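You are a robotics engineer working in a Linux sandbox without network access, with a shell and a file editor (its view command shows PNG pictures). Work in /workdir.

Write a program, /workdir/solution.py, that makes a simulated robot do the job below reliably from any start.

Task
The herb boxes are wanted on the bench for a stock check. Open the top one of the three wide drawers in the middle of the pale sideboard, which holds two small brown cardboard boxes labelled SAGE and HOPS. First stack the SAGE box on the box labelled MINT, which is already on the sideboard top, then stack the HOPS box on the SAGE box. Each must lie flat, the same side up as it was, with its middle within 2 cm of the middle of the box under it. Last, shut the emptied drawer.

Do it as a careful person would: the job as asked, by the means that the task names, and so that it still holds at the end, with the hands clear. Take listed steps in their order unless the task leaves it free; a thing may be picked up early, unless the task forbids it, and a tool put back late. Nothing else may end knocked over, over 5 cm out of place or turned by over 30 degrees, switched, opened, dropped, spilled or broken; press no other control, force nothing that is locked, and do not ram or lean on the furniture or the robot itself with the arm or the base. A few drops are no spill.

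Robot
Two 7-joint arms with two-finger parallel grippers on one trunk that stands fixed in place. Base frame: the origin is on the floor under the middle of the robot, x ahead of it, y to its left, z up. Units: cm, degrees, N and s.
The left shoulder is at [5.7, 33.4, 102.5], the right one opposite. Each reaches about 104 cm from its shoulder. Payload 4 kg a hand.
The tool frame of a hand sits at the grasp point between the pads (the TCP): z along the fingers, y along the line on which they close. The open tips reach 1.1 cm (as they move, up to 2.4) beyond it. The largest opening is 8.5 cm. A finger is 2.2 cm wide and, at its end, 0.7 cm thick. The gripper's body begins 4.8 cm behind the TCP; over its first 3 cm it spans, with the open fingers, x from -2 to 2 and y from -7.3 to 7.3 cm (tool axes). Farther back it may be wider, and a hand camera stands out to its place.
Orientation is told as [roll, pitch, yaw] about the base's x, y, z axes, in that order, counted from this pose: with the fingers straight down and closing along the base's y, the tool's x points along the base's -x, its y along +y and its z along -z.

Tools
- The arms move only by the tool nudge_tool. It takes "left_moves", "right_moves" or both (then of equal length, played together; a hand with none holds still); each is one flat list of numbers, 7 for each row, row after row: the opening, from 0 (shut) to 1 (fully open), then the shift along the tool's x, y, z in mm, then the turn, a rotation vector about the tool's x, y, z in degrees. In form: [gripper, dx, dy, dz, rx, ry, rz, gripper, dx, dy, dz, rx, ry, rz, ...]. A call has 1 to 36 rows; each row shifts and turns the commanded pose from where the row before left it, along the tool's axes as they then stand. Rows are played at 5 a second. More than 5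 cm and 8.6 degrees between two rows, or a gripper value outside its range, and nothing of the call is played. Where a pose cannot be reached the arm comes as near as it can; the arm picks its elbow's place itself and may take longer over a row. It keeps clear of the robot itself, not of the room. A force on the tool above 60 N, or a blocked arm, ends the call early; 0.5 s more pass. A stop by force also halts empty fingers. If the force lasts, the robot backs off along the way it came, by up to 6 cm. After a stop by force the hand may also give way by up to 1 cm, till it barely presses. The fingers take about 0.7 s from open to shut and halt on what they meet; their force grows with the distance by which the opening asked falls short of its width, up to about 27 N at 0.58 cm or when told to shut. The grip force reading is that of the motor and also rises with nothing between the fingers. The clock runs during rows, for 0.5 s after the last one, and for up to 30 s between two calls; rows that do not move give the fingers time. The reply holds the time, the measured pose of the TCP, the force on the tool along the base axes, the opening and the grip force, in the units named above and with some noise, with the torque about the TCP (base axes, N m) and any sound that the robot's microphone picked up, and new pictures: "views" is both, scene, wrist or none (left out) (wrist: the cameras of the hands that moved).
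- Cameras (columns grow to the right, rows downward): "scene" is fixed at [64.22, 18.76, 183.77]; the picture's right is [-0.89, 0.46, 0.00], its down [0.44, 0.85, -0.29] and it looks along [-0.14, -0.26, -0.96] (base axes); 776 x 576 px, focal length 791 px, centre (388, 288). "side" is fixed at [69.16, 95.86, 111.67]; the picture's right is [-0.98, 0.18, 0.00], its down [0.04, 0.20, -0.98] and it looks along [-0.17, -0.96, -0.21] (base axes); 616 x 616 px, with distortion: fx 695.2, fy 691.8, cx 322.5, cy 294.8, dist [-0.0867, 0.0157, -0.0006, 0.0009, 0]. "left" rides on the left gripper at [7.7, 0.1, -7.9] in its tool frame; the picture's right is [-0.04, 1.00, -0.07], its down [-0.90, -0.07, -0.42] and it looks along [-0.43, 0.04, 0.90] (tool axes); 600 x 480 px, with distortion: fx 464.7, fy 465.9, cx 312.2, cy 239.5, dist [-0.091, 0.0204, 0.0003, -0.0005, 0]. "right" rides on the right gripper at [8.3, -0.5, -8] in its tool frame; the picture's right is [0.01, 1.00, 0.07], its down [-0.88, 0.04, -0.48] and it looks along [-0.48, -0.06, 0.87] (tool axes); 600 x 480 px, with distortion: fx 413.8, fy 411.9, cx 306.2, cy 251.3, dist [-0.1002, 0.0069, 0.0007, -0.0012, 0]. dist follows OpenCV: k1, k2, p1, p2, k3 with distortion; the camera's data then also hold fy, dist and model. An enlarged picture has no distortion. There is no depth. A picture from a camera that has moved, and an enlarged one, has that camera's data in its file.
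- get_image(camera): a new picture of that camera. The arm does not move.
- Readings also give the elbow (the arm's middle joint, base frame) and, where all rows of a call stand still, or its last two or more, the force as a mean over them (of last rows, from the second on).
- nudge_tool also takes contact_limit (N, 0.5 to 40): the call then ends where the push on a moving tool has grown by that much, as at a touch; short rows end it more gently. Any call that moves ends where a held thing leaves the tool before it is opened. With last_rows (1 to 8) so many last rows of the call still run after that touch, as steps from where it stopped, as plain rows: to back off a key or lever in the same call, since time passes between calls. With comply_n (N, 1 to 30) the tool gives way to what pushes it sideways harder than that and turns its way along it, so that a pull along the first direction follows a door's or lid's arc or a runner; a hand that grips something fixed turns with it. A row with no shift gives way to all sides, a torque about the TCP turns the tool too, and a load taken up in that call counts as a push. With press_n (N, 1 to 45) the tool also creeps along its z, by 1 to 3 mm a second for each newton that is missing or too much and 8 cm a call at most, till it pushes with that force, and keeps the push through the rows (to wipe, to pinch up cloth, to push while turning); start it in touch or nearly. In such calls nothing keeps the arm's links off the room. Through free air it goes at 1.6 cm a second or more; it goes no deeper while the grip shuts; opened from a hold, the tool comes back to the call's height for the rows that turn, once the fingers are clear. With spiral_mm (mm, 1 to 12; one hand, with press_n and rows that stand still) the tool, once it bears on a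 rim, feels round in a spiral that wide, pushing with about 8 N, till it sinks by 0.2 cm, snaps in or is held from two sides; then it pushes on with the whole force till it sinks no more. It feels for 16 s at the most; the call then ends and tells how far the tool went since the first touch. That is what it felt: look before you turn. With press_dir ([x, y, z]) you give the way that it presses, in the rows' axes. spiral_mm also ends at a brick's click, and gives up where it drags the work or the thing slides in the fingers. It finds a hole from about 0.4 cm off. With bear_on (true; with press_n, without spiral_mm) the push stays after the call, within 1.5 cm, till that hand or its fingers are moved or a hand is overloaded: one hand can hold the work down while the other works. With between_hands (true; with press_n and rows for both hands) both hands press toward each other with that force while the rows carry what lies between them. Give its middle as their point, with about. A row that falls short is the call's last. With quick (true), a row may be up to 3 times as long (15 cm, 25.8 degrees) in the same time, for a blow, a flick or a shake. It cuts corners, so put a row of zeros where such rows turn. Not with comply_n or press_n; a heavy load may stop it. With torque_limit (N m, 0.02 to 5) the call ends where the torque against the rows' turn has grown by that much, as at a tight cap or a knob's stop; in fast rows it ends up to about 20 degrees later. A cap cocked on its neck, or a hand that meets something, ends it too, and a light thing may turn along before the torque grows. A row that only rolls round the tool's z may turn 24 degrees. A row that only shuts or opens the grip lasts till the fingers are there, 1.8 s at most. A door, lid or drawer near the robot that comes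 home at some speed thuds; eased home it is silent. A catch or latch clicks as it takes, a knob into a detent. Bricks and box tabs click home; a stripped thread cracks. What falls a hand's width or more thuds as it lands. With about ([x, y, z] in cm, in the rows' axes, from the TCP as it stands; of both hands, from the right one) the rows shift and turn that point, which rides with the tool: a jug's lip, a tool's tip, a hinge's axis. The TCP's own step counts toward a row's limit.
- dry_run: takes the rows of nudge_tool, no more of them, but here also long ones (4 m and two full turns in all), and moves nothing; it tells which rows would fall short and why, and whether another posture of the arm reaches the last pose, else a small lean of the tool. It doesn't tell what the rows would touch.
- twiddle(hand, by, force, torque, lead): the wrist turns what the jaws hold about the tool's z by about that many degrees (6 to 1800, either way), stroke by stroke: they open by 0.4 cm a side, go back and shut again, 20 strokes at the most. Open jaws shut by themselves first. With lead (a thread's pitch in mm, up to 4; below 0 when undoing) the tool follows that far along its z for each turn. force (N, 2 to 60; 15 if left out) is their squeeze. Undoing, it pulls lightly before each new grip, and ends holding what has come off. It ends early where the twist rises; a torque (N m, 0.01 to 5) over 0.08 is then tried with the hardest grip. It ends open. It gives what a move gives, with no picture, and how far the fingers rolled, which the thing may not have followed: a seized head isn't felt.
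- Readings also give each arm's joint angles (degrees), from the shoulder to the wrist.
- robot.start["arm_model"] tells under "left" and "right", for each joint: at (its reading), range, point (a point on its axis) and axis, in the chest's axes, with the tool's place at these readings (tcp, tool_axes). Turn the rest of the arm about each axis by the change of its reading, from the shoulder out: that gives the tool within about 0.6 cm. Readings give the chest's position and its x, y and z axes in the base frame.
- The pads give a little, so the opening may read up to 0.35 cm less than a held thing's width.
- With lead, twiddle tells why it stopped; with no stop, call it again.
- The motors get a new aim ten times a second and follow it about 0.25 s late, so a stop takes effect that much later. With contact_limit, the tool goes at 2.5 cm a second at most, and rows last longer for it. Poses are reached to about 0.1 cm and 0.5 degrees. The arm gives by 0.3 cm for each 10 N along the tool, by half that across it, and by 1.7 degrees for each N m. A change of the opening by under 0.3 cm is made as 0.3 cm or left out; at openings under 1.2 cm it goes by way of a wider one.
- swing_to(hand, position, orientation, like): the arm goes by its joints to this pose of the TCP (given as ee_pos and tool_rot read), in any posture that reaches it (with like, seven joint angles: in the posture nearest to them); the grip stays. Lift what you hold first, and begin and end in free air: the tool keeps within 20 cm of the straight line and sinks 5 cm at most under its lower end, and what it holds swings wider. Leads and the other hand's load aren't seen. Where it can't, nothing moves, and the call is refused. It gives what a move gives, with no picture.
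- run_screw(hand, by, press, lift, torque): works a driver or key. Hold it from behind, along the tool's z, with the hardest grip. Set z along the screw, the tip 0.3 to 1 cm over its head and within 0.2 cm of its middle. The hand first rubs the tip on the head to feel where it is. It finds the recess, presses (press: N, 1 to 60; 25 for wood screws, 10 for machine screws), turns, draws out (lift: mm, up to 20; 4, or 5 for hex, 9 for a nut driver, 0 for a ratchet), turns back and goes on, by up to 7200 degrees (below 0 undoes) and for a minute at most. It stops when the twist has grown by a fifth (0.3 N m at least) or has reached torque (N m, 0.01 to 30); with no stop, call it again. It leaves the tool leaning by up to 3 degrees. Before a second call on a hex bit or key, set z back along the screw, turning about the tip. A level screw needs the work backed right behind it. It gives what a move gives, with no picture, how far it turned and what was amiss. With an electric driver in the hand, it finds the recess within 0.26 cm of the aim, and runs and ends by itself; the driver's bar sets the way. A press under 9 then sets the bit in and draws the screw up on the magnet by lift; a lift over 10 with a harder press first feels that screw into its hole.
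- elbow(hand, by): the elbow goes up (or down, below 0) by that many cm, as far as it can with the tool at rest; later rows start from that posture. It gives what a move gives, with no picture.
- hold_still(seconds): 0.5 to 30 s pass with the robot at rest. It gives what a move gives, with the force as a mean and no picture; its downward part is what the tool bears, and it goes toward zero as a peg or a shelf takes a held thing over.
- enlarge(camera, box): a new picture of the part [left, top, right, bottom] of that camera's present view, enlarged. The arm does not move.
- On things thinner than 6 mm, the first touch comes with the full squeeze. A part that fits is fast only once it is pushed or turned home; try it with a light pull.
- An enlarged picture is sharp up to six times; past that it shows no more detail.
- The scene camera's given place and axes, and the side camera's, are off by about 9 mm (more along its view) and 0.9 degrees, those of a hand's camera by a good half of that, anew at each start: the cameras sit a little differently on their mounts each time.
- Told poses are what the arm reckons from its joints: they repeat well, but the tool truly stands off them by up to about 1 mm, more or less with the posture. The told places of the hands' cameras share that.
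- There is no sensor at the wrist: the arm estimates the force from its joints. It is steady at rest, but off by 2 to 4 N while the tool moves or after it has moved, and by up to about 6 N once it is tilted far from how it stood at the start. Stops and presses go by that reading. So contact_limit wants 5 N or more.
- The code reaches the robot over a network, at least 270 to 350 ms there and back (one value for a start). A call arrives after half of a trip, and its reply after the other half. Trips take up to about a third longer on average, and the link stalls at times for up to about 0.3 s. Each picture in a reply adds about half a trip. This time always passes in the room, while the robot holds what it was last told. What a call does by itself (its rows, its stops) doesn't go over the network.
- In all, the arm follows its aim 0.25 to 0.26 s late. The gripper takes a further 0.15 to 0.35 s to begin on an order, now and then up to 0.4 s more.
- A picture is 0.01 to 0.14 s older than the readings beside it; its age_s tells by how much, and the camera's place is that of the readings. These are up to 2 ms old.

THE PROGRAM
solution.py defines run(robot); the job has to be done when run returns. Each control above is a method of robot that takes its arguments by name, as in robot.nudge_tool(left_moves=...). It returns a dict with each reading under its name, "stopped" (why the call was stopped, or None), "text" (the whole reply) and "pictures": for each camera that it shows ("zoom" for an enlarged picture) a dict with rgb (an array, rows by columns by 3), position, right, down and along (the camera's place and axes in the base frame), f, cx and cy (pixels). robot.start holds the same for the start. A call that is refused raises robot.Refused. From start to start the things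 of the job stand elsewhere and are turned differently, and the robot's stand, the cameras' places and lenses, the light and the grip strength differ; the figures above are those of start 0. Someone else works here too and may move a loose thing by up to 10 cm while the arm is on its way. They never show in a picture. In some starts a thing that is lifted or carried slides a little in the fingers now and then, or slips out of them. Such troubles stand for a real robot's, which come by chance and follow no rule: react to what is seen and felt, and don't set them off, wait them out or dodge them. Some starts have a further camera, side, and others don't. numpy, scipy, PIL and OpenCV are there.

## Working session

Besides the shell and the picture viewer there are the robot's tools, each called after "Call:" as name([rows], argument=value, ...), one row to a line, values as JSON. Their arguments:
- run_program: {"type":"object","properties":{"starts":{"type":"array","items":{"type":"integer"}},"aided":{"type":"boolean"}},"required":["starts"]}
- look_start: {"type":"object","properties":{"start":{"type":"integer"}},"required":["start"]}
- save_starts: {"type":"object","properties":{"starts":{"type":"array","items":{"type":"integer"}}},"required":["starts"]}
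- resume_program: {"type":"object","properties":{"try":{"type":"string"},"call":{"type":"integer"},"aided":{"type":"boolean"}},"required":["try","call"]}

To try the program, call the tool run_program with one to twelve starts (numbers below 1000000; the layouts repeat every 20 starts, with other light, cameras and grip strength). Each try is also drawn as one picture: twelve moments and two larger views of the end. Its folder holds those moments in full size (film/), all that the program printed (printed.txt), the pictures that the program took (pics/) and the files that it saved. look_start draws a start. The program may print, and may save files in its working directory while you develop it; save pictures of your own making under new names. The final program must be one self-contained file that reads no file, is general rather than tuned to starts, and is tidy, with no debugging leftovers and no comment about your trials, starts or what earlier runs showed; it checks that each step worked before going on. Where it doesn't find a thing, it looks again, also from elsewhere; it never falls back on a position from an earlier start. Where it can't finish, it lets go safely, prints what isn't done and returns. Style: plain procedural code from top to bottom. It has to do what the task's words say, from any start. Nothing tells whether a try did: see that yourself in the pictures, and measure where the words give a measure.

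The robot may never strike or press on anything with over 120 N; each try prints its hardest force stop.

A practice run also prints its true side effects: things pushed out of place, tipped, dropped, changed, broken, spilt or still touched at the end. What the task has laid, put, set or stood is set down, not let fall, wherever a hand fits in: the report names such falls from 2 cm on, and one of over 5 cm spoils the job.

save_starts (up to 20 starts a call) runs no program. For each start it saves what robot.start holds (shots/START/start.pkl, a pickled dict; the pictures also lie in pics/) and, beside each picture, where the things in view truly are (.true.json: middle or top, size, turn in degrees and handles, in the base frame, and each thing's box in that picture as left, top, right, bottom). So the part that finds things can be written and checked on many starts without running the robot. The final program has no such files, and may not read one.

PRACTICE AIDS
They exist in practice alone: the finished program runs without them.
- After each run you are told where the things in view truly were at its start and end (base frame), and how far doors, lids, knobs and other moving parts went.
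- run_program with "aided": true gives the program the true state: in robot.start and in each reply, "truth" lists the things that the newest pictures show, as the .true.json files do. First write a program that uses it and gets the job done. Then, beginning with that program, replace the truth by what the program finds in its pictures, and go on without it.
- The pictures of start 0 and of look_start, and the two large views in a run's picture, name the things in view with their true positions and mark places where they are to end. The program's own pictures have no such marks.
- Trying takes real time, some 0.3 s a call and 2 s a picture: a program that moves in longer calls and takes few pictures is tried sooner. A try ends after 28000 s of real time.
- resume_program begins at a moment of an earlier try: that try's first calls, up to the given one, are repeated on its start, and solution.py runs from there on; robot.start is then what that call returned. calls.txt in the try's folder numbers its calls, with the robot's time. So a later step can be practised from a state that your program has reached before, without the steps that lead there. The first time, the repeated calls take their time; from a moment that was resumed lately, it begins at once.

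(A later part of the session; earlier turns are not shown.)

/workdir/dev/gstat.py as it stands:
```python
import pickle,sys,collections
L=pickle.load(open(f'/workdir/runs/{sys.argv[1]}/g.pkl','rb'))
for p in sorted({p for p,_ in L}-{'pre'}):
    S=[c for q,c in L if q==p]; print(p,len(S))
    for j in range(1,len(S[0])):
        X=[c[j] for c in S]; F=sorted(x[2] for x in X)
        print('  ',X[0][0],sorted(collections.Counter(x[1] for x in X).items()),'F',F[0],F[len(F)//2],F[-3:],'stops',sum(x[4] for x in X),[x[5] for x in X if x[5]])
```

```bash
cd /workdir && cat src/10_head.py src/20_arm.py && wc -l src/*.py
```

```text
"""Opens the sideboard's top drawer, stacks SAGE and then HOPS on MINT, and shuts the drawer.

Units are cm, degrees and N. A pose is a 4 x 4 matrix in the base frame unless said otherwise.
The sideboard's frame has its origin in the shut top drawer's knob, x into the sideboard, z up.
A box's frame has its origin in the box's middle, x along the lettering, z out of the label.
"""
import functools
import itertools

import cv2
import numpy as np
from scipy import ndimage
from scipy.optimize import least_squares, minimize
from scipy.spatial.transform import Rotation

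# The sideboard's shape, in its own frame.
TRAVEL = 34.8
TOP_Z = 15.0
TOP_EDGE_X = 1.0
FLOOR_Z = -9.4
FRONT_X = (2.3, 4.1)
FRONT_TOP_Z = 12.3
INSIDE_X = (5.4, 41.7)
INSIDE_Y = 15.4
KNOB_WIDTH = 3.4
KNOB_NECK = (1.3, 0.55)  # x of its middle, z of its top
OTHER_KNOBS = np.array([[0, 22.6, 0.3], [0, -22.6, 0.3], [0, 0, -25.6], [0, 0, -51.2]])

# A herb box, and the print on its label at one character a millimetre.
BOX = np.array([7.5, 5.5, 4.0])
CORNERS = np.array(list(itertools.product((-1, 1), repeat=3))) * BOX / 2
EDGES = np.array([(a, b) for a, b in itertools.combinations(range(8), 2) if a ^ b in (1, 2, 4)])
LABEL = (6.0, 3.3)
LETTERING = {
    "SAGE": """
        ..:+++++:.....:##:........:++++++:..+++++++++:..
        ..#+...+:.....+##+......:##:...:++...+##..::+:..
        .:#:...::.....+:##:.....##+......+...+##....::..
        .:#+.........:+.##+....:##:......:...+##........
        .:###+:......+:.+##....+##...........+##...+....
        ..:#####:...:+..:##:...+##...........+##+++#....
        ....:+###...++:::##+...+##....+++++..+##..:+....
        ......:##:..#+++++##:..+##.....+##...+##...:....
        .+:....+#:.:+....:##+..:##:....+##...+##.....+..
        .+:....+#..+:.....###...+##....+##...+##.....#..
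        .+#+::+#:.:#::...:+##+...:##:::+#+..:+##+++++#..
        ...::::...:::....:::::.....:::::....::::::::::..""",
    "HOPS": """
        .+++++:.:++++:...:+++++:...:+++++++:....+++++:..
        ..+##....:##....+#:...:#+....##:.:##:..#+...:+..
        ..+##....:##...+#+.....+#+...##:..+##.:#:....+..
        ..+##....:##...##+.....+##...##:..+##.:##:......
        ..+##....:##..:##:.....:##:..##:..+##..###+:....
        ..+##++++###..:##:.....:##:..##:.:##:..:#####:..
        ..+##....:##..:##:.....:##:..###+++:.....:+###..
        ..+##....:##...##+.....:##...##:............+#:.
        ..+##....:##...+#+.....+#+...##:......::....:#:.
        ..+##....:##...:##:...:##:...##:......:+....+#..
        .:+##:..:+##+:..:+#:::#+:...:##+:.....:#+::++:..
        .:::::..:::::......:::......:::::.......::::....""",
    "MINT": """
        .:+++:.....:+++:.::+++:.:++:...::+:.++++++++++:.
        ..+##+.....+##+...:##:...###:....+..+:..+#+..:+.
        ..++##:...:++#+...:##....++##:...+..+...+#+...+.
        ..+:+#+...+:+#+...:##....+.+#+...+......+#+.....
        ..+::##..:+.+#+...:##....+.:##+..+......+#+.....
        ..+:.##:.+:.+#+...:##....+..:##:.+......+#+.....
        ..+:.+#+:+..+#+...:##....+...+##:+......+#+.....
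        ..+:.:##+:..+#+...:##:...+....+##+......+#+.....
        ..+:..+##...+#+...:##:...+.....+#+......+#+.....
        ..+:..:#+...+#+...:##....+.....:#+......+#+.....
        .:+::..+:..:##+:.:+##::.:+:.....:+.....:##+:....
        .:::.......:::::..::::..:::............:::::....""",
}
SMALL_PRINT = """
        ..:....:......:.................
        ..::...:......+.....:+:::+......
        .:+:::::.::..:+......+:+.+...::.
        +.+.+.:+:++:+.+.....::.+.+..::+:
        +.+.+.:+::.:+:+:...::..+.:..+.+.
        :::::.::.::.:::::..+::.::...::+.
        ...............:............:::."""

# The robot's shape. Blocks are (x from, x to, y from, y to, z from, z to).
WIDEST = 8.5
UPPER_ARM, FOREARM, HAND_LENGTH = 42.1, 31.4, 31.0
PLATE_X = 18.5
TRUNK = np.array([[-12, PLATE_X, -48, 48, 66, 74], [-9, 2, -5, 5, 74, 160]])
HAND_BODY = [(-5.6, -3, -2, 2, -12.5, -8.5), (6.3, 10.3, -1.9, 1.9, -12, -8),
             (3.5, 8, -4.7, 4.7, -17.3, -14.6), (-2, 2, -3, 3, -8, -4.8)]
SIDE = {"left": 1, "right": -1}
OTHER = {"left": "right", "right": "left"}
FINGERS_DOWN = np.diag([-1.0, 1.0, -1.0, 1.0])

# How a box is handled: the grasp point's depth under its top, and its height over the place before it is set down.
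GRIP_DEPTH = 1.3
HOVER = 5.0

state = {}


class Stuck(Exception):
    """A step cannot be finished."""


# ---------------------------------------------------------------- poses

def shift(x=0.0, y=0.0, z=0.0):
    pose = np.eye(4)
    pose[:3, 3] = x, y, z
    return pose


def turn(x=0.0, y=0.0, z=0.0):
    """The pose turned by this rotation vector."""
    pose = np.eye(4)
    pose[:3, :3] = cv2.Rodrigues(np.radians([x, y, z]))[0]
    return pose


def inverse(pose):
    return np.linalg.inv(pose)


def apply(pose, points):
    return np.asarray(points, float) @ pose[:3, :3].T + pose[:3, 3]


def heading(pose):
    return np.degrees(np.arctan2(pose[1, 0], pose[0, 0]))


def distance(a, b):
    return np.linalg.norm(a[:3, 3] - b[:3, 3])


def turn_between(a, b):
    return Rotation.from_matrix(a[:3, :3].T @ b[:3, :3]).as_rotvec(degrees=True)


def standing_at(pose, point):
    moved = pose.copy()
    moved[:3, 3] = point
    return moved


def tool_pose(point, yaw=0.0, tilt=0.0, spin=0.0):
    """Fingers raised by tilt from straight down toward the heading yaw, and spun about themselves."""
    return shift(*point) @ turn(z=yaw) @ turn(y=-tilt) @ turn(z=spin) @ FINGERS_DOWN


def steps_along(poses, step, angle=8.0):
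    """Evenly spaced poses on straight lines through the given ones, without the first."""
    out = []
    for a, b in zip(poses, poses[1:]):
        vector = turn_between(a, b)
        count = int(np.ceil(max(distance(a, b) / step, np.linalg.norm(vector) / angle) - 0.001))
        for part in np.linspace(0, 1, count + 1)[1:]:
            out.append(standing_at(a @ turn(*vector * part), a[:3, 3] + (b[:3, 3] - a[:3, 3]) * part))
    return out or poses[-1:]


# The ways in which a box can lie, each with the cost of getting it label up from there.
LIES = [(0, turn()), (12, turn(y=90)), (12, turn(y=-90)), (14, turn(x=90)), (14, turn(x=-90)), (36, turn(x=180))]


def on_board(point):
    """A base-frame point in the sideboard's frame."""
    return apply(inverse(state["board"]), point)


# ---------------------------------------------------------------- the arm's model

def arm_pose(hand, joints):
    """The tool's pose, and each joint's axis and place, at these joint angles."""
    start = state["start"]
    model = start["arm_model"][hand]
    frame = shift(*start["chest position"])
    frame[:3, :3] = np.array(start["chest axes"]).T
    axes, places = [], []
    for angle, rest, axis, point in zip(joints, model["at"], np.array(model["axis"]), np.array(model["point"])):
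        axes.append(frame[:3, :3] @ axis)
        places.append(apply(frame, point))
        about = turn(*axis * (angle - rest))
        about[:3, 3] = point - about[:3, :3] @ point
        frame = frame @ about
    end = shift(*model["tcp"])
    end[:3, :3] = np.array(model["tool_axes"]).T
    return frame @ end, np.array(axes), np.array(places)


def stretch(hand, pose):
    """How far the wrist is from the shoulder."""
    return np.linalg.norm(pose[..., :3, 3] - HAND_LENGTH * pose[..., :3, 2] - state["shoulder"][hand], axis=-1)


def follow(hand, joints, poses):
    """The joint angles after tracking the poses, or None if the arm can't or would graze the room."""
    joints = np.array(joints, float)
    low, high = np.array(state["start"]["arm_model"][hand]["range"]).T + [[4], [-4]]
    low, high = np.clip(joints - 1, low - 4, low), np.clip(joints + 1, high, high + 4)
    for goal in poses:
        for _ in range(8):
            pose, axes, places = arm_pose(hand, joints)
            twist = cv2.Rodrigues(goal[:3, :3] @ pose[:3, :3].T)[0].ravel()
            error = np.r_[(goal[:3, 3] - pose[:3, 3]) / 100, twist]
            if np.linalg.norm(error) < 0.002:
                break
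            jacobian = np.c_[np.cross(axes, pose[:3, 3] - places) / 100, axes].T
            joints += np.degrees(jacobian.T @ np.linalg.solve(jacobian @ jacobian.T + 3e-4 * np.eye(6), error))
        else:
            return None
        if np.any(joints < low) or np.any(joints > high):
            return None
        if "board" in state and gaps(on_board(np.linspace(places[3], places[5], 6)), room_blocks()).min() < 7:
            return None
    return joints


def posture(hand, pose):
    """Joint angles that reach the pose with the elbow up, or None."""
    reach = apply(pose, [0, 0, -HAND_LENGTH]) - state["shoulder"][hand]
    length = np.linalg.norm(reach)
    if not 27 < length < UPPER_ARM + FOREARM - 0.7:
        return None
    swing = np.degrees(np.arctan2(reach[1], reach[0]))
    lean = np.degrees(np.arccos(reach[2] / length)
                      - np.arccos((UPPER_ARM**2 + length**2 - FOREARM**2) / (2 * UPPER_ARM * length)))
    bend = np.degrees(np.arccos((length**2 - UPPER_ARM**2 - FOREARM**2) / (2 * UPPER_ARM * FOREARM)))
    straight, axes, _ = arm_pose(hand, np.zeros(7))
    wrist = turn(y=-lean - bend) @ turn(z=-swing) @ pose @ inverse(straight)
    wrist_angles = np.degrees([np.arctan2(wrist[1, 2], wrist[0, 2]), np.arccos(np.clip(wrist[2, 2], -1, 1)),
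                               np.arctan2(wrist[2, 1], -wrist[2, 0])])
    return follow(hand, np.r_[swing, lean, 0, bend, wrist_angles] * np.sign(axes.sum(axis=1)), [pose])


# ---------------------------------------------------------------- keeping clear

def room_blocks():
    """The sideboard, its drawer as far as it is open, and what stands on and over it."""
    fixed = [(TOP_EDGE_X, 50, -70, 70, FRONT_TOP_Z, TOP_Z), (FRONT_X[0], 50, -70, 70, -72, -13),
             (FRONT_X[0], 50, 18.5, 70, -72, TOP_Z), (FRONT_X[0], 50, -70, -18.5, -72, TOP_Z),
             (-1, 3, 20.8, 24.4, -1, 2.6), (-1, 3, -24.4, -20.8, -1, 2.6),  # door knobs
             (10, 36, -58, -11, TOP_Z, 22.5), (7.5, 36, -58, -13.5, TOP_Z, 24),  # hot plate
             (22, 40, 14, 42, TOP_Z, 23),  # pan
             (27, 50, -6, 66, 33, 72),  # wall cabinet
             (44, 60, -90, 90, -72, 150), (-150, 60, -90, -72, -72, 150)]  # walls
    drawer = np.array([(*FRONT_X, -20, 20, -13, FRONT_TOP_Z), (-1, 3, -1.7, 1.7, -1.7, 1.7),
                       (4, INSIDE_X[0], -17, 17, -12, 2.6), (INSIDE_X[1], 43, -17, 17, -12, 7),
                       (4, 43, INSIDE_Y, 17.5, -12, 6.8), (4, 43, -17.5, -INSIDE_Y, -12, 6.8),
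                       (4, 43, -17, 17, -12, FLOOR_Z)])
    drawer[:, :2] -= state["open"]
    return np.r_[fixed, drawer]


def gaps(points, blocks):
    """Each point's distance to the nearest block, below zero inside one."""
    blocks = np.asarray(blocks, float)
    outside = np.maximum(blocks[:, 0::2] - points[..., None, :], points[..., None, :] - blocks[:, 1::2])
    return (np.linalg.norm(np.maximum(outside, 0), axis=-1) + np.minimum(outside.max(axis=-1), 0)).min(axis=-1)


def block_points(block, spacing=2.5):
    sides = [np.linspace(a, b, 2 + int(abs(b - a) / spacing)) for a, b in np.reshape(block, (3, 2))]
    return np.array(list(itertools.product(*sides)))


def box_block():
    return np.c_[-BOX / 2, BOX / 2].ravel()


def gap_to_boxes(points, boxes):
    return min((gaps(apply(inverse(box), points), [box_block()]).min() for box in boxes), default=np.inf)


@functools.cache
def hand_points(width):
    """Points on the outline of the hand and wrist at this opening, in the tool's frame."""
    tip = np.interp(width, [0, 5.5, WIDEST], [2.4, 1.95, 1.1])
    knuckle = np.interp(width, [0, 5.5, WIDEST], [6.1, 6.8, 6.8])
    finger = np.r_[block_points((-1.1, 1.1, width / 2, width / 2 + 0.7, tip - 1.8, tip)),
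                   [(x * half, y, z) for x in (-1, 1) for half, y, z in
                    [(1.1, width / 2 + 1.4, tip - 3.7), (2, width / 2 + 0.8, tip - 4.2),
                     (1.5, width / 2 + 3, tip - 4.6), (1.5, (width / 2 + 3 + knuckle) / 2, tip - 7.2),
                     (1.5, knuckle, tip - 9.8)]]]
    ring = np.radians(np.arange(0, 360, 30))
    backs = np.r_[9, 12, np.arange(15, 32, 1.5), 35]
    wrist = [(radius * np.cos(a), radius * np.sin(a), -back) for a in ring
             for back, radius in zip(backs, np.interp(backs, [25, 28, 31, 35], [4, 5.2, 5.5, 5]))]
    return np.vstack([finger, finger * [1, -1, 1], wrist, *map(block_points, HAND_BODY)])


def clearance(hand, poses, points, boxes=(), ground=None):
    """How far points that ride with the tool stay from the room, the robot and the boxes, over these poses.

    With the height of a ground, the points may come near that, but have to stay over it.
    """
    poses = np.asarray(poses)
    placed = (points @ poses[:, :3, :3].transpose(0, 2, 1) + poses[:, None, :3, 3]).reshape(-1, 3)
    blocks = room_blocks()
    if ground is not None:
        if placed[:, 2].min() < ground + 0.35:
            return 0.0
        blocks = blocks[blocks[:, 5] + state["board"][2, 3] > ground + 1]
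    return min(gaps(on_board(placed), blocks).min(), gaps(placed, TRUNK).min(), gap_to_boxes(placed, boxes),
               np.linalg.norm(placed[::4, None] - state["spine"][OTHER[hand]], axis=-1).min() - 11)


# ---------------------------------------------------------------- moving

def reading(hand, name):
    return np.array(state["reply"][f"{hand}_{name}"], float)


def tool(hand):
    pose = shift(*reading(hand, "ee_pos"))
    pose[:3, :3] = Rotation.from_euler("xyz", reading(hand, "tool_rot"), degrees=True).as_matrix()
    return pose @ FINGERS_DOWN


def rows_for(poses, width):
    return [[float(v) for v in (width / WIDEST, *(inverse(a) @ b)[:3, 3] * 10, *turn_between(a, b))]
            for a, b in zip(poses, poses[1:])]


def take_reply(reply):
    state["reply"] = reply
    for hand in SIDE:
        wrist = apply(tool(hand), [0, 0, -HAND_LENGTH])
        state["spine"][hand] = np.r_[np.linspace(apply(tool(hand), [0, 0, -5]), wrist, 5),
                                     np.linspace(wrist, reading(hand, "elbow"), 5)]


def aim(hand):
    """The pose that the tool is told to hold, from which the next rows count."""
    return state["aim"].get(hand, tool(hand))


def play(hand, rows, **options):
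    """Plays the rows; False if a call was stopped."""
    for first in range(0, len(rows), 36):
        take_reply(state["robot"].nudge_tool(**{f"{hand}_moves": sum(rows[first:first + 36], [])}, **options))
        if state["reply"]["stopped"]:
            state["aim"].pop(hand, None)
            return False
    return True


def glide(hand, *goals, step=3.0, **options):
    """Moves the tool on straight lines through the goals; tells whether it arrived."""
    here = aim(hand)
    rows = rows_for([here] + steps_along([here, *goals], step), state["width"][hand])
    arrived = play(hand, rows, **options) and is_at(hand, goals[-1])
    state["aim"][hand] = goals[-1]
    if not arrived or "comply_n" in options:
        del state["aim"][hand]
    return arrived


def is_at(hand, goal):
    return distance(tool(hand), goal) < 2 and np.linalg.norm(turn_between(tool(hand), goal)) < 8


def grip(hand, width):
    """Sets the opening and gives the one reached."""
    width = float(np.clip(width, 0, WIDEST))
    if width != state["width"][hand]:
        state["width"][hand] = width
        play(hand, [[width / WIDEST, 0, 0, 0, 0, 0, 0]] * 2)
    return float(reading(hand, "grip_width"))


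def swing(hand, goal, joints):
    angles = Rotation.from_matrix((goal @ FINGERS_DOWN)[:3, :3]).as_euler("xyz", degrees=True)
    try:
        take_reply(state["robot"].swing_to(hand=hand, position=goal[:3, 3].tolist(), orientation=angles.tolist(),
                                           like=joints.tolist()))
    except state["robot"].Refused:
        return False
    state["aim"].pop(hand, None)
    if state["reply"]["stopped"] or not is_at(hand, goal):
        return False
    state["aim"][hand] = goal
    return True


def ways_out(pose):
    """Ever longer ways from the pose into the free air in front of the sideboard."""
    ways = []
    for first in [pose], [pose, pose @ shift(z=-7)]:
        x, y, z = on_board(first[-1][:3, 3])
        risen = standing_at(pose, apply(state["board"], [x if z > TOP_Z else min(x, -9), y, max(z + 3, 24)]))
        free = standing_at(pose, apply(state["board"], [np.clip(x, -24, -16), 0.5 * y, max(z, 34)]))
        plumb = standing_at(turn(*np.cross(pose[:3, 2], [0, 0, -45])) @ pose, risen[:3, 3])
        ways += [first, [*first, risen], [*first, risen, free],
                 [*first, shift(z=4) @ first[-1], plumb, shift(z=8) @ plumb]]
    return ways


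def travel(hand, goal):
    """Takes the empty hand to the goal, elbow up, by the shortest way that is clear; tells whether it arrived."""
    if distance(tool(hand), goal) < 0.4 and np.linalg.norm(turn_between(tool(hand), goal)) < 1:
        return True
    points, boxes = hand_points(state["width"][hand]), state["boxes"].values()
    ways = sorted(itertools.product(ways_out(tool(hand)), ways_out(goal)), key=lambda w: len(w[0]) + len(w[1]))
    for leave, arrive in ways:
        leaving, arriving = steps_along(leave, 3), steps_along(arrive[::-1], 3)
        first, second = follow(hand, reading(hand, "joint angles"), leaving), posture(hand, arrive[-1])
        if first is None or second is None or follow(hand, second, arriving) is None:
            continue
        swept = [arm_pose(hand, joints)[0] for joints in np.linspace(first, second, 30)]
        if clearance(hand, swept, points, boxes) < 3:
            continue
        if clearance(hand, leaving + arriving, points, boxes) < 0.4:
            continue
        if len(leave) > 1 and not glide(hand, *leave[1:]):
            return False
        if swing(hand, arrive[-1], second):
            return len(arrive) == 1 or glide(hand, *arrive[-2::-1])
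        direct = steps_along([tool(hand), *arrive[::-1]], 3)
        if follow(hand, reading(hand, "joint angles"), direct) is None:
            return False
        return clearance(hand, direct, points, boxes) > 1.5 and glide(hand, *arrive[::-1])
    return False


  171 src/10_head.py
  255 src/20_arm.py
  263 src/30_see.py
  115 src/35_outline.py
  269 src/40_find.py
  181 src/50_plan.py
  321 src/60_task.py
 1575 total
```

```bash
cd /workdir && ls runs | tail -12; for r in runs/026_start*; do echo == $r; python3 dev/gstat.py $(basename $r) | cut -c1-260; done
```

```text
021_start117
021_start118
022_start112
023_start112
024_start13
025_start112
026_start112
026_start114
026_start13
026_start19
026_start40
026_start50
== runs/026_start112
a 48
   -0.03 [(np.float64(0.02), 47), (np.float64(0.06), 1)] F 0.0 0.1 [0.6, 0.8, 1.3] stops 0 []
   -0.33 [(np.float64(-0.18), 5), (np.float64(-0.15), 41), (np.float64(-0.11), 2)] F 4.4 5.8 [7.5, 7.6, 7.6] stops 0 []
   -0.33 [(np.float64(-0.18), 2), (np.float64(-0.15), 43), (np.float64(-0.11), 3)] F 4.5 6.3 [7.7, 7.8, 7.9] stops 0 []
   0.7 [(np.float64(0.71), 33), (np.float64(0.75), 12), (np.float64(0.78), 3)] F 0.0 0.1 [0.1, 0.1, 0.1] stops 0 []
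b 48
   -0.1 [(np.float64(-0.05), 25), (np.float64(-0.01), 23)] F 0.5 1.6 [2.2, 2.6, 2.8] stops 0 []
   -0.4 [(np.float64(-0.22), 10), (np.float64(-0.18), 36), (np.float64(-0.15), 2)] F 7.7 8.6 [9.4, 9.4, 9.6] stops 0 []
   -0.4 [(np.float64(-0.22), 9), (np.float64(-0.18), 37), (np.float64(-0.15), 2)] F 7.6 8.8 [9.4, 9.4, 9.6] stops 0 []
   0.7 [(np.float64(0.71), 1), (np.float64(0.75), 40), (np.float64(0.78), 7)] F 0.0 0.1 [0.2, 0.2, 0.3] stops 0 []
c 48
   -0.47 [(np.float64(-0.18), 46), (np.float64(-0.15), 2)] F 7.7 8.5 [9.0, 9.0, 9.1] stops 0 []
   -0.47 [(np.float64(-0.18), 46), (np.float64(-0.15), 2)] F 7.9 8.6 [9.2, 9.2, 9.3] stops 0 []
   0.7 [(np.float64(0.75), 41), (np.float64(0.78), 7)] F 0.0 0.1 [0.2, 0.2, 0.2] stops 0 []
d 48
   -0.15 [(np.float64(-0.05), 46), (np.float64(-0.01), 2)] F 1.7 2.5 [2.9, 2.9, 3.1] stops 0 []
   -0.15 [(np.float64(-0.05), 46), (np.float64(-0.01), 2)] F 1.6 2.5 [3.2, 3.2, 3.3] stops 0 []
   0.7 [(np.float64(0.71), 43), (np.float64(0.75), 5)] F 0.0 0.0 [0.1, 0.2, 0.3] stops 0 []
== runs/026_start114
a 48
   -0.03 [(-0.18, 1), (-0.14, 3), (-0.1, 3), (-0.09, 1), (-0.06, 5), (-0.03, 2), (-0.02, 5), (-0.01, 1), (0.01, 3), (np.float64(0.02), 6), (0.03, 3), (0.04, 2), (0.06, 4), (0.07, 1), (0.13, 1), (0.14, 3), (0.15, 1), (0.18, 2), (0.22, 1)] F 0.0 2.2 [8.2, 8.3, 1
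   -0.33 [(-0.5, 1), (-0.46, 1), (-0.42, 1), (-0.39, 1), (-0.38, 1), (-0.34, 2), (-0.3, 2), (-0.27, 1), (np.float64(-0.26), 2), (-0.23, 2), (-0.22, 2), (-0.19, 3), (-0.18, 6), (-0.16, 2), (-0.15, 2), (-0.14, 10), (-0.1, 8), (-0.09, 1)] F 0.0 8.9 [28.4, 28.9, 3
   -0.33 [(-0.5, 1), (-0.46, 1), (-0.42, 2), (-0.38, 1), (-0.34, 1), (-0.31, 1), (-0.23, 2), (-0.22, 3), (-0.21, 1), (-0.19, 3), (-0.18, 6), (-0.16, 1), (-0.15, 3), (np.float64(-0.14), 10), (-0.13, 1), (-0.1, 9), (-0.09, 1), (0.7, 1)] F 0.1 7.8 [14.4, 15.0, 34
   0.7 [(0.5, 1), (0.69, 1), (np.float64(0.7), 6), (0.72, 1), (0.73, 2), (0.74, 12), (0.75, 1), (0.77, 4), (0.78, 9), (0.79, 3), (0.82, 3), (0.86, 1), (0.87, 2), (0.89, 1), (0.9, 1)] F 0.0 1.0 [5.2, 5.8, 5.9] stops 0 []
b 48
   -0.1 [(-0.19, 1), (-0.18, 1), (-0.1, 5), (-0.06, 14), (-0.03, 3), (-0.02, 11), (-0.01, 2), (0.01, 1), (0.02, 2), (0.03, 1), (0.06, 1), (0.07, 2), (0.1, 1), (0.22, 1), (0.25, 1), (0.9, 1)] F 0.0 1.7 [8.4, 9.3, 12.9] stops 5 []
   -0.4 [(-0.38, 3), (-0.35, 2), (-0.34, 1), (-0.33, 1), (-0.26, 3), (-0.23, 2), (-0.22, 4), (-0.19, 4), (-0.18, 10), (-0.16, 2), (-0.15, 1), (-0.14, 10), (-0.1, 2), (-0.09, 1), (-0.06, 1), (-0.02, 1)] F 0.0 9.9 [19.4, 23.6, 39.4] stops 3 []
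   -0.4 [(-0.38, 4), (-0.35, 1), (-0.34, 1), (-0.26, 3), (-0.23, 2), (-0.22, 4), (-0.21, 1), (-0.19, 4), (-0.18, 11), (-0.16, 1), (-0.15, 1), (-0.14, 10), (-0.1, 3), (-0.09, 1), (-0.06, 1)] F 0.1 9.9 [17.3, 17.5, 18.9] stops 3 []
   0.7 [(0.5, 1), (0.54, 3), (0.7, 3), (0.72, 1), (0.73, 3), (0.74, 13), (0.75, 1), (0.77, 3), (0.78, 6), (0.79, 3), (0.82, 6), (0.85, 1), (0.86, 2), (0.87, 1), (0.9, 1)] F 0.0 1.4 [6.0, 6.1, 6.5] stops 0 []
c 48
   -0.47 [(-0.58, 1), (-0.46, 4), (-0.42, 3), (-0.37, 1), (-0.34, 1), (-0.3, 2), (-0.26, 5), (-0.23, 2), (-0.22, 9), (-0.21, 3), (-0.19, 4), (-0.18, 6), (-0.14, 6), (-0.09, 1)] F 0.0 11.6 [19.1, 19.2, 31.8] stops 0 []
   -0.47 [(-0.46, 4), (-0.42, 3), (-0.37, 1), (-0.34, 2), (-0.3, 1), (-0.26, 5), (-0.23, 2), (-0.22, 7), (-0.21, 3), (-0.19, 4), (-0.18, 7), (-0.14, 7), (-0.09, 1), (0.1, 1)] F 0.0 11.5 [17.7, 18.5, 18.8] stops 0 []
   0.7 [(0.54, 2), (0.7, 4), (0.71, 1), (0.72, 2), (0.73, 3), (0.74, 8), (0.77, 3), (0.78, 10), (0.79, 5), (0.82, 7), (0.86, 2), (0.87, 1)] F 0.0 1.2 [5.3, 6.8, 7.3] stops 0 []
d 48
   -0.15 [(-0.3, 1), (-0.26, 2), (-0.22, 1), (-0.19, 1), (-0.18, 1), (-0.15, 2), (-0.14, 2), (-0.1, 6), (-0.09, 2), (-0.06, 14), (-0.03, 1), (-0.02, 7), (0.02, 1), (0.07, 1), (0.11, 1), (0.18, 1), (0.19, 1), (0.34, 1), (0.58, 1), (0.74, 1)] F 0.0 3.4 [15.2, 30
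   -0.15 [(-0.26, 1), (-0.22, 1), (-0.19, 1), (-0.18, 2), (-0.15, 2), (-0.14, 1), (-0.1, 8), (-0.09, 3), (-0.06, 15), (-0.03, 1), (-0.02, 7), (0.02, 2), (0.07, 1), (0.22, 1), (0.82, 1), (0.86, 1)] F 0.1 2.9 [7.5, 8.1, 9.1] stops 5 []
   0.7 [(0.66, 2), (0.69, 1), (0.7, 3), (0.72, 2), (0.73, 2), (0.74, 14), (0.75, 1), (0.77, 4), (0.78, 7), (0.79, 3), (0.82, 5), (0.86, 1), (0.87, 1), (0.9, 1), (0.94, 1)] F 0.0 1.1 [5.9, 6.0, 6.4] stops 0 []
== runs/026_start13
a 48
   -0.03 [(-0.06, 2), (-0.03, 5), (-0.02, 3), (-0.01, 1), (np.float64(0.01), 15), (0.02, 2), (0.03, 16), (0.06, 2), (0.1, 2)] F 0.0 0.1 [1.5, 2.4, 25.0] stops 0 []
   -0.33 [(-0.43, 1), (-0.34, 1), (-0.3, 1), (-0.23, 1), (-0.21, 1), (np.float64(-0.18), 10), (-0.15, 2), (np.float64(-0.14), 12), (-0.13, 6), (-0.11, 3), (-0.1, 1), (-0.09, 5), (-0.02, 4)] F 0.1 7.0 [12.6, 20.9, 24.3] stops 0 []
   -0.33 [(-0.3, 1), (-0.23, 2), (-0.18, 6), (-0.15, 2), (np.float64(-0.14), 14), (-0.13, 8), (-0.11, 3), (-0.1, 2), (-0.09, 5), (-0.02, 4), (0.62, 1)] F 0.1 6.6 [8.8, 8.8, 9.4] stops 5 ['crack']
   0.7 [(0.66, 3), (0.69, 4), (0.7, 13), (np.float64(0.71), 16), (np.float64(0.73), 6), (0.74, 3), (0.77, 1), (np.float64(0.78), 2)] F 0.0 0.1 [0.2, 0.2, 0.2] stops 0 []
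b 48
   -0.1 [(-0.11, 2), (-0.06, 16), (-0.03, 1), (np.float64(-0.02), 13), (-0.01, 10), (0.01, 2), (0.03, 1), (0.06, 2), (0.1, 1)] F 0.1 1.3 [3.3, 3.6, 3.7] stops 2 []
   -0.4 [(-0.23, 2), (np.float64(-0.18), 19), (-0.15, 2), (np.float64(-0.14), 8), (-0.13, 9), (-0.11, 4), (-0.09, 1), (-0.06, 2), (-0.02, 1)] F 5.1 8.2 [12.6, 12.8, 13.1] stops 0 []
   -0.4 [(-0.23, 1), (np.float64(-0.18), 20), (-0.15, 2), (np.float64(-0.14), 8), (-0.13, 9), (-0.11, 3), (-0.09, 1), (-0.06, 2), (-0.02, 1), (0.61, 1)] F 0.1 8.1 [12.3, 12.6, 13.0] stops 1 []
   0.7 [(0.69, 1), (0.7, 7), (0.71, 14), (0.73, 4), (0.74, 2), (0.75, 1), (0.76, 3), (np.float64(0.78), 9), (0.79, 7)] F 0.0 0.1 [0.2, 0.2, 0.2] stops 0 []
c 48
   -0.47 [(-0.23, 3), (np.float64(-0.22), 5), (-0.21, 6), (np.float64(-0.18), 18), (-0.15, 1), (-0.14, 6), (-0.13, 5), (-0.11, 1), (-0.06, 2), (-0.02, 1)] F 6.2 10.3 [14.2, 14.7, 16.6] stops 0 []
   -0.47 [(-0.23, 4), (np.float64(-0.22), 5), (-0.21, 6), (np.float64(-0.18), 17), (-0.15, 1), (-0.14, 6), (-0.13, 5), (-0.11, 1), (-0.06, 2), (-0.02, 1)] F 5.2 10.2 [14.2, 14.4, 16.7] stops 0 []
   0.7 [(0.69, 1), (0.7, 2), (0.71, 2), (np.float64(0.73), 10), (0.74, 5), (0.76, 14), (0.78, 11), (0.79, 3)] F 0.0 0.0 [0.1, 0.1, 0.3] stops 0 []
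d 48
   -0.15 [(-0.3, 1), (-0.13, 1), (-0.11, 2), (-0.1, 4), (-0.09, 2), (np.float64(-0.06), 25), (-0.02, 4), (-0.01, 3), (0.01, 2), (0.03, 1), (0.06, 1), (0.11, 1), (0.23, 1)] F 0.0 1.9 [5.5, 6.4, 22.7] stops 8 []
   -0.15 [(-0.11, 1), (-0.1, 4), (-0.09, 2), (np.float64(-0.06), 25), (-0.02, 7), (-0.01, 5), (0.01, 2), (0.06, 1), (0.15, 1)] F 0.1 2.1 [3.9, 4.7, 5.8] stops 3 []
   0.7 [(0.66, 2), (0.69, 3), (0.7, 5), (np.float64(0.71), 13), (np.float64(0.73), 13), (0.74, 4), (0.75, 2), (0.76, 5), (0.78, 1)] F 0.0 0.1 [0.1, 0.1, 0.2] stops 0 []
== runs/026_start19
a 48
   -0.03 [(-0.14, 1), (-0.02, 2), (0.01, 24), (np.float64(0.02), 14), (0.04, 1), (0.05, 1), (0.09, 1), (0.13, 3), (0.41, 1)] F 0.0 0.1 [2.8, 13.4, 21.9] stops 0 []
   -0.33 [(-0.19, 1), (-0.16, 19), (np.float64(-0.15), 4), (-0.14, 7), (-0.13, 2), (-0.12, 2), (-0.1, 6), (-0.06, 1), (-0.02, 1), (0.02, 4), (0.38, 1)] F 3.2 5.2 [9.3, 10.0, 18.9] stops 1 []
   -0.33 [(-0.23, 1), (-0.16, 18), (np.float64(-0.15), 4), (-0.14, 7), (-0.13, 2), (-0.12, 3), (-0.1, 6), (-0.06, 1), (-0.02, 1), (0.02, 4), (0.38, 1)] F 0.6 5.1 [9.8, 9.9, 18.6] stops 1 ['crack']
   0.7 [(0.66, 1), (0.7, 25), (np.float64(0.71), 3), (0.74, 18), (np.float64(0.75), 1)] F 0.0 0.0 [0.1, 0.1, 0.2] stops 0 []
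b 48
   -0.1 [(-0.06, 16), (-0.02, 22), (np.float64(-0.01), 3), (0.09, 5), (0.23, 1), (0.38, 1)] F 0.1 0.9 [4.0, 4.4, 14.0] stops 1 []
   -0.4 [(-0.19, 18), (np.float64(-0.18), 7), (-0.17, 2), (-0.16, 3), (np.float64(-0.15), 1), (-0.14, 8), (-0.13, 1), (-0.1, 1), (-0.06, 2), (-0.02, 3), (0.02, 1), (0.22, 1)] F 5.4 6.7 [11.5, 12.4, 17.0] stops 0 []
   -0.4 [(-0.19, 17), (np.float64(-0.18), 7), (-0.17, 1), (-0.16, 4), (np.float64(-0.15), 1), (-0.14, 9), (-0.13, 2), (-0.06, 2), (-0.02, 3), (0.02, 1), (0.22, 1)] F 5.7 6.8 [12.0, 12.2, 17.2] stops 0 []
   0.7 [(0.66, 1), (0.7, 8), (np.float64(0.71), 2), (0.74, 4), (0.77, 29), (np.float64(0.78), 1), (0.8, 2), (0.81, 1)] F 0.0 0.1 [0.2, 0.2, 0.2] stops 0 []
c 48
   -0.47 [(np.float64(-0.22), 1), (-0.19, 21), (np.float64(-0.18), 13), (-0.17, 3), (-0.14, 4), (-0.06, 3), (-0.02, 2), (0.22, 1)] F 6.8 7.7 [13.4, 13.5, 20.2] stops 0 []
   -0.47 [(-0.19, 21), (np.float64(-0.18), 13), (-0.17, 3), (-0.14, 5), (-0.06, 3), (-0.02, 2), (0.22, 1)] F 6.9 7.6 [13.2, 13.3, 20.6] stops 0 []
   0.7 [(0.7, 1), (0.74, 32), (np.float64(0.75), 2), (0.77, 11), (np.float64(0.78), 1), (0.8, 1)] F 0.0 0.1 [0.2, 0.2, 0.4] stops 0 []
d 48
   -0.15 [(-0.1, 1), (-0.06, 34), (np.float64(-0.05), 3), (-0.02, 3), (0.06, 5), (0.3, 1), (0.84, 1)] F 1.0 1.8 [4.9, 4.9, 12.9] stops 1 []
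   -0.15 [(-0.1, 1), (-0.09, 1), (-0.06, 35), (np.float64(-0.05), 3), (-0.02, 2), (0.06, 5), (0.3, 1)] F 0.0 1.9 [4.6, 5.0, 12.8] stops 0 []
   0.7 [(0.7, 38), (0.74, 7), (np.float64(0.75), 3)] F 0.0 0.1 [0.1, 0.1, 0.2] stops 0 []
== runs/026_start40
a 48
   -0.03 [(-0.02, 6), (-0.01, 5), (0.01, 3), (np.float64(0.02), 31), (0.03, 3)] F 0.0 0.0 [1.0, 1.3, 1.4] stops 0 []
   -0.33 [(-0.19, 2), (-0.18, 1), (-0.15, 8), (-0.14, 17), (-0.13, 1), (np.float64(-0.1), 17), (-0.08, 1), (0.62, 1)] F 0.0 7.6 [12.3, 12.4, 12.7] stops 1 []
   -0.33 [(-0.27, 1), (-0.18, 1), (-0.15, 7), (-0.14, 19), (-0.13, 1), (np.float64(-0.1), 18), (-0.08, 1)] F 0.1 7.4 [9.0, 9.1, 9.9] stops 0 []
   0.7 [(0.69, 6), (0.7, 19), (0.71, 2), (0.73, 2), (np.float64(0.74), 19)] F 0.0 0.1 [0.2, 0.2, 0.2] stops 0 []
b 48
   -0.1 [(-0.06, 12), (-0.04, 1), (np.float64(-0.03), 1), (-0.02, 33), (-0.01, 1)] F 0.2 1.1 [1.8, 1.9, 2.1] stops 0 []
   -0.4 [(-0.19, 3), (-0.18, 2), (-0.17, 2), (-0.15, 16), (-0.14, 23), (np.float64(-0.1), 2)] F 7.4 10.4 [11.1, 11.2, 11.6] stops 0 []
   -0.4 [(-0.19, 3), (-0.18, 2), (-0.17, 2), (-0.15, 16), (np.float64(-0.14), 24), (-0.1, 1)] F 7.3 10.3 [11.1, 11.1, 11.1] stops 0 []
   0.7 [(0.69, 6), (np.float64(0.7), 15), (0.74, 3), (0.78, 24)] F 0.0 0.1 [0.2, 0.2, 0.2] stops 0 []
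c 48
   -0.47 [(-0.19, 14), (-0.18, 4), (-0.17, 5), (-0.15, 13), (np.float64(-0.14), 12)] F 10.2 12.0 [14.3, 14.6, 14.9] stops 0 []
   -0.47 [(-0.19, 13), (-0.18, 4), (-0.17, 5), (-0.15, 13), (np.float64(-0.14), 13)] F 9.7 11.9 [14.3, 14.6, 14.9] stops 0 []
   0.7 [(0.74, 21), (0.76, 1), (0.78, 25), (np.float64(0.79), 1)] F 0.0 0.1 [0.1, 0.2, 0.2] stops 0 []
d 48
   -0.15 [(-0.25, 1), (-0.22, 1), (-0.1, 7), (-0.06, 23), (-0.04, 1), (-0.02, 7), (np.float64(0.06), 2), (0.07, 1), (0.18, 1), (0.26, 1), (0.34, 1), (0.58, 1), (0.62, 1)] F 0.0 1.9 [2.8, 24.6, 25.7] stops 10 ['crack']
   -0.15 [(np.float64(-0.14), 2), (-0.1, 7), (-0.06, 25), (-0.04, 1), (-0.02, 12), (0.3, 1)] F 0.5 2.0 [2.9, 2.9, 3.2] stops 2 []
   0.7 [(0.7, 13), (0.71, 1), (0.73, 1), (np.float64(0.74), 32), (0.76, 1)] F 0.0 0.1 [0.2, 0.2, 0.2] stops 0 []
== runs/026_start50
a 48
   -0.03 [(-0.03, 2), (np.float64(-0.02), 1), (-0.01, 1), (0.0, 6), (np.float64(0.01), 6), (0.02, 1), (0.03, 9), (0.06, 6), (0.08, 2), (0.09, 3), (0.12, 1), (0.14, 1), (0.15, 1), (0.17, 1), (0.26, 4), (0.32, 3)] F 0.0 0.5 [13.1, 13.4, 13.6] stops 1 []
   -0.33 [(-0.47, 1), (-0.38, 1), (-0.26, 1), (np.float64(-0.19), 3), (-0.18, 4), (-0.17, 1), (-0.14, 15), (np.float64(-0.13), 4), (-0.12, 4), (-0.09, 6), (-0.03, 1), (0.2, 6), (0.23, 1)] F 0.1 8.7 [22.9, 28.9, 34.5] stops 0 ['crack']
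   -0.33 [(-0.26, 2), (np.float64(-0.25), 1), (-0.23, 1), (np.float64(-0.19), 1), (-0.18, 3), (-0.15, 1), (-0.14, 14), (np.float64(-0.13), 5), (-0.12, 5), (-0.09, 5), (-0.08, 1), (-0.06, 1), (0.2, 6), (0.23, 2)] F 0.0 7.8 [22.8, 22.9, 27.6] stops 6 []
   0.7 [(0.66, 1), (0.69, 1), (0.7, 13), (np.float64(0.71), 5), (0.72, 4), (0.73, 4), (np.float64(0.74), 1), (0.75, 3), (0.78, 3), (np.float64(0.79), 2), (0.81, 3), (0.84, 8)] F 0.0 0.1 [3.0, 3.4, 3.7] stops 0 []
b 48
   -0.1 [(-0.06, 8), (np.float64(-0.05), 5), (-0.03, 3), (np.float64(-0.02), 1), (0.0, 15), (0.02, 1), (0.03, 2), (0.06, 5), (0.08, 1), (0.26, 6), (0.32, 1)] F 0.2 2.0 [14.2, 15.4, 15.6] stops 0 []
   -0.4 [(-0.23, 1), (-0.21, 1), (-0.2, 7), (np.float64(-0.19), 6), (-0.18, 5), (-0.17, 3), (-0.15, 1), (-0.14, 15), (-0.09, 1), (-0.06, 1), (0.2, 6), (0.23, 1)] F 6.0 9.4 [23.5, 24.1, 25.0] stops 0 []
   -0.4 [(-0.23, 1), (-0.21, 2), (-0.2, 7), (np.float64(-0.19), 6), (-0.18, 4), (-0.17, 3), (-0.15, 1), (-0.14, 15), (-0.09, 2), (0.2, 6), (0.23, 1)] F 6.4 9.6 [23.6, 24.7, 25.2] stops 0 []
   0.7 [(0.66, 1), (0.69, 1), (0.7, 4), (0.73, 2), (np.float64(0.74), 3), (0.75, 4), (0.76, 2), (0.78, 19), (np.float64(0.79), 3), (0.84, 8), (0.87, 1)] F 0.0 0.1 [3.4, 3.6, 3.6] stops 1 []
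c 48
   -0.47 [(-0.23, 8), (np.float64(-0.22), 4), (-0.21, 5), (-0.2, 4), (np.float64(-0.19), 2), (-0.18, 2), (-0.17, 13), (-0.14, 1), (-0.12, 1), (-0.09, 1), (-0.06, 1), (0.2, 6)] F 7.1 11.1 [24.6, 24.8, 25.1] stops 0 []
   -0.47 [(-0.23, 8), (np.float64(-0.22), 4), (-0.21, 5), (-0.2, 4), (np.float64(-0.19), 2), (-0.18, 2), (-0.17, 13), (-0.14, 1), (-0.12, 2), (-0.06, 1), (0.2, 6)] F 7.4 10.9 [24.6, 24.7, 25.3] stops 0 []
   0.7 [(0.69, 2), (0.7, 2), (0.72, 4), (0.73, 4), (np.float64(0.74), 6), (0.75, 15), (0.78, 8), (0.81, 5), (0.84, 2)] F 0.0 0.1 [3.0, 3.6, 4.5] stops 1 []
d 48
   -0.15 [(-0.09, 1), (-0.06, 14), (np.float64(-0.05), 6), (-0.03, 4), (0.0, 11), (0.02, 1), (0.06, 4), (0.14, 1), (0.23, 1), (0.26, 5)] F 0.1 3.3 [16.6, 16.6, 16.7] stops 3 []
   -0.15 [(-0.09, 1), (-0.06, 13), (np.float64(-0.05), 6), (-0.03, 5), (0.0, 12), (0.02, 1), (0.06, 4), (0.23, 1), (0.26, 5)] F 0.6 3.3 [16.0, 16.1, 17.2] stops 1 []
   0.7 [(0.7, 5), (np.float64(0.71), 6), (0.72, 5), (0.73, 1), (0.75, 13), (0.76, 1), (0.78, 11), (0.81, 3), (0.84, 2), (0.87, 1)] F 0.0 0.1 [3.4, 3.4, 3.4] stops 0 []
```

```bash
cd /workdir && cat src/50_plan.py | sed -n 1,110p; cat dev/wrap.py; cat dev/grips.py
```

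```text
# ---------------------------------------------------------------- planning to move a box

def grasps(hand, box, others):
    """The ways in which the hand can take the box, the best first."""
    frame, size = upright(box)
    options = []
    for quarter, pitch, end in itertools.product(range(4), range(-75, 46, 15), (0, -1, 1)):
        length, width = size[quarter % 2], size[1 - quarter % 2]
        slide = end * min(1.2, length / 2 - GRIP_DEPTH)
        sine, cosine = np.sin(np.radians(pitch)), np.cos(np.radians(pitch))
        # The box's nearest corner must stay out of the knuckles.
        back = max(0, length / 2 * abs(sine) + slide * sine + GRIP_DEPTH * cosine - 2.3)
        pose = (frame @ turn(z=90 * quarter) @ shift(slide, 0, size[2] / 2 - GRIP_DEPTH)
                @ turn(y=-pitch) @ FINGERS_DOWN @ shift(z=-back))
        if stretch(hand, pose) > 72:
            continue
        cost = 3.5 * (width > 7) + (pitch / 40) ** 2 + 1.5 * (pitch > 30) + 0.6 * abs(slide) + 2 * times_tried(pose)
        for play, extra in (2.6, 0), (1.3, 1.2):
            opening = min(WIDEST, width + play)
            room = clearance(hand, [pose, pose @ shift(z=-3), pose @ shift(z=-6)], hand_points(opening), others,
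                             foot(box))
            if room > 0.45:
                options.append({"cost": cost + extra + 3 * max(0, 1.6 - room), "pose": pose, "opening": opening,
                                "width": width, "held": inverse(pose) @ box})
            if room > 1.2 or width > 7:
                break
    return sorted(options, key=lambda option: option["cost"])


def times_tried(pose):
    """How often about this pose, of the hand or of a box set aside, has been tried without getting on."""
    return sum(distance(pose, other) < 2 and np.linalg.norm(turn_between(pose, other)) < 20
               for other in state["tried"])


def way_down(hand, pose, points, others, height):
    """The way by which the hand comes to the pose from this height, and goes back; or None."""
    near = pose @ shift(z=-6)
    x, y, _ = on_board(near[:3, 3])
    tops = [(x, y), (min(x, 12), y)]
    if in_drawer(pose):
        tops = [(np.clip(x, rim + 5 - state["open"], -rim), y * part) for rim in (9, 13) for part in (1, 0.7, 0.3)]
    ways = []
    for x, y in tops:
        top = standing_at(pose, [*apply(state["board"], [x, y, 0])[:2], max(height, near[2, 3] + 2)])
        ways.append((clearance(hand, steps_along([near, top], 3)[1:] + [top], points, others), [top, near, pose]))
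    room, way = max(ways, key=lambda option: min(option[0], 2.5))
    return way if room > 0.7 else None


def plan_lift(hand, grasp, box, others):
    """The way down to this grasp, and the arm's joint angles once it is back up with the box; or two Nones."""
    pose, load = grasp["pose"], apply(grasp["held"], block_points(box_block()))
    highest = max([2 * other[2, 3] - foot(other) for other in others] + [state["board"][2, 3] + TOP_Z])
    way = way_down(hand, pose, np.r_[hand_points(grasp["opening"]), load], others, highest + 3 + pose[2, 3] - foot(box))
    if not way or clearance(hand, [pose @ shift(z=-2), pose @ shift(z=-4)], load, others, foot(box)) < -0.25:
        return None, None
    joints = posture(hand, way[0])
    return way, None if joints is None else follow(hand, joints, steps_along(way + way[1::-1], 3))


def way_across(hand, joints, start, place, points, others):
    """The low way by which the loaded hand gets from the start to just over the place; or None."""
    hover = shift(z=HOVER) @ place
    for rise in 0, 5:
        high = standing_at(hover, [*hover[:2, 3], max(hover[2, 3], start[2, 3]) + rise])
        way = [standing_at(start, [*start[:2, 3], high[2, 3]]), high, hover]
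        steps = steps_along([start, *way], 3)
        if follow(hand, joints, steps + [place]) is not None and clearance(hand, steps, points, others) > 1.2:
            return way
    return None


def plan_move(hand, name, goals):
    """The best grasp and path that put the box into one of the goals, given as (cost, pose); or None."""
    box, others = state["boxes"][name], other_boxes(name)
    pairs = []
    for grasp, (cost, goal) in itertools.product(grasps(hand, box, others), goals):
        place = goal @ inverse(grasp["held"])
        if place[2, 2] < -0.2 and stretch(hand, shift(z=HOVER) @ place) < 72:
            cost += np.linalg.norm(turn_between(box, goal)) / 120 + 0.3 * max(0, stretch(hand, place) - 68)
            pairs.append((cost + grasp["cost"] + 2 * (1 + place[2, 2]), grasp, goal, place))
    best = None
    for cost, grasp, goal, place in sorted(pairs, key=lambda pair: pair[0]):
        if best and cost >= best["total"]:
            break
        if "way" not in grasp:
            grasp["way"], grasp["joints"] = plan_lift(hand, grasp, box, others)
        if grasp["joints"] is None:
            continue
        leaving = [shift(z=3) @ place, place, place @ shift(z=-3), place @ shift(z=-7)]
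        room = clearance(hand, leaving, hand_points(min(WIDEST, grasp["width"] + 1.8)), others, foot(goal))
        cost += 2 * max(0, 1.2 - room)
        if room < 0.45 or (best and cost >= best["total"]):
            continue
        loaded = np.r_[hand_points(grasp["width"]), apply(grasp["held"], block_points(box_block()))]
        if carry := way_across(hand, grasp["joints"], grasp["way"][0], place, loaded, others):
            best = dict(grasp, total=cost, goal=goal, place=place, carry=carry)
    dbg("plan", name, best and (round(best["total"], 2), best["width"], best["opening"], show(best["pose"]), "held", show(best["held"]), "goal", show(best["goal"])))  # DEV
    return best


def goals_on(under):
    """Poses on the middle of this box, the squarer with it the cheaper."""
    return [(2.5 * abs(np.sin(np.radians(yaw))) ** 0.7, under @ shift(z=BOX[2]) @ turn(z=yaw))
            for yaw in range(0, 360, 15)]


def free_spots(name, level):
    """Points on the sideboard's top or the drawer's floor where this box would be easy to get at, the best first."""


# ---- development wrapper
import pickle, time, warnings; warnings.filterwarnings("ignore","Gimbal")
np.set_printoptions(precision=2,suppress=True,linewidth=200)
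class Spy:
    def __init__(s,r): s.r=r; s.start=r.start; s.Refused=r.Refused; s.log=[]; s.n=0; s.truth=r.start.get('truth'); s.keep('start',{},r.start)
    def keep(s,name,kw,r):
        if r.get('truth') is not None and r.get('pictures'): s.truth=r['truth']
        import inspect
        who='>'.join(f.function for f in inspect.stack(0)[2:][::-1] if f.function in globals() and f.function not in('run','play'))
        e={k:v for k,v in r.items() if k not in('pictures',)}
        e['pictures']={c:{k:(cv2.imencode('.png',np.ascontiguousarray(v))[1] if k=='rgb' else v) for k,v in p.items()} for c,p in (r.get('pictures') or {}).items()}
        s.log.append(dict(n=s.n,name=name,kw=kw,reply=e,who=who,tag=state.get('tag'),board=state.get('board'),open=state.get('open')))
        h=kw.get('hand') or ('left' if 'left_moves' in kw else 'right' if 'right_moves' in kw else None)
        if h and h+'_ee_pos' in r:
            ex={k:v for k,v in r.items() if not k.startswith(('left_','right_','chest')) and 'allow a turn' not in k and k not in('text','pictures','truth','clock','stopped','arm_model','head pan, tilt')}
            s.out(s.n,who,name,h,{k:v for k,v in kw.items() if k in('contact_limit','comply_n','press_n')} or '','t',r['clock'],r[h+'_ee_pos'],r[h+'_tool_rot'],'F',r[h+'_force'],'w',r[h+'_grip_width'],r[h+'_grasp_force'],'q',np.round(r[h+'_joint angles']).astype(int),('like',np.round(kw['like']).astype(int)) if 'like' in kw else '',('STOP',r['stopped'][:90]) if r['stopped'] else '',ex or '')
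        elif r.get('pictures'):
            s.out(s.n,who,name,kw,[(o['centre'],o.get('yaw'),o.get('tilt')) if 'herb' in o['name'] else o['now'] for o in r.get('truth') or [] if 'herb' in o['name'] or 'top side' in o['name']])
    def out(s,*a):
        with open('log.txt','a') as f: print(*a,file=f)
    def __getattr__(s,name):
        def call(**kw):
            s.n+=1
            try: r=getattr(s.r,name)(**kw)
            except s.Refused as e:
                s.out(s.n,name,'REFUSED',e); raise
            s.keep(name,kw,r); return r
        return call
def dbg(*a): state['robot'].out('   #',*a)
_run=run
def run(robot):
    spy=Spy(robot); t=time.process_time()
    try: _run(spy)
    finally:
        pickle.dump(spy.log,open('log.pkl','wb')); spy.out('cpu',time.process_time()-t)
def show(T): return str(np.r_[T[:3,3],Rotation.from_matrix(T[:3,:3]).as_euler('xyz',degrees=True)].round(2).tolist())
import sys,glob,os,pickle; sys.path.insert(0,'/workdir/dev')
import numpy as np
out={}
for d in sorted(glob.glob('/workdir/runs/'+(sys.argv[1] if len(sys.argv)>1 else '*'))):
    if not os.path.exists(d+'/log.pkl'): continue
    L=pickle.load(open(d+'/log.pkl','rb')); seqs=[]; cur=None
    for i,e in enumerate(L):
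        h='left' if 'left_moves' in e['kw'] else 'right' if 'right_moves' in e['kw'] else None
        r=e['reply']
        if h and ('grip_gently' in e['who'] or e['who'].endswith('take_hold>grip')):
            if cur is None: cur=[]; seqs.append(cur)
            cur.append((round(e['kw'][h+'_moves'][0]*8.5,2),r[h+'_grip_width'],r[h+'_grasp_force']))
        else: cur=None
        if 'crack' in str(r.get('heard')) and seqs: seqs[-1].append('CRACK')
    out[os.path.basename(d)]=seqs
    if seqs: print(os.path.basename(d).replace('start',''),' | '.join(' '.join(x if x=='CRACK' else f'{x[0]}/{x[1]}/{x[2]}' for x in s if x=='CRACK' or x[2]>0.45) for s in seqs[:6]))
pickle.dump(out,open('/tmp/grips.pkl','wb'))
```

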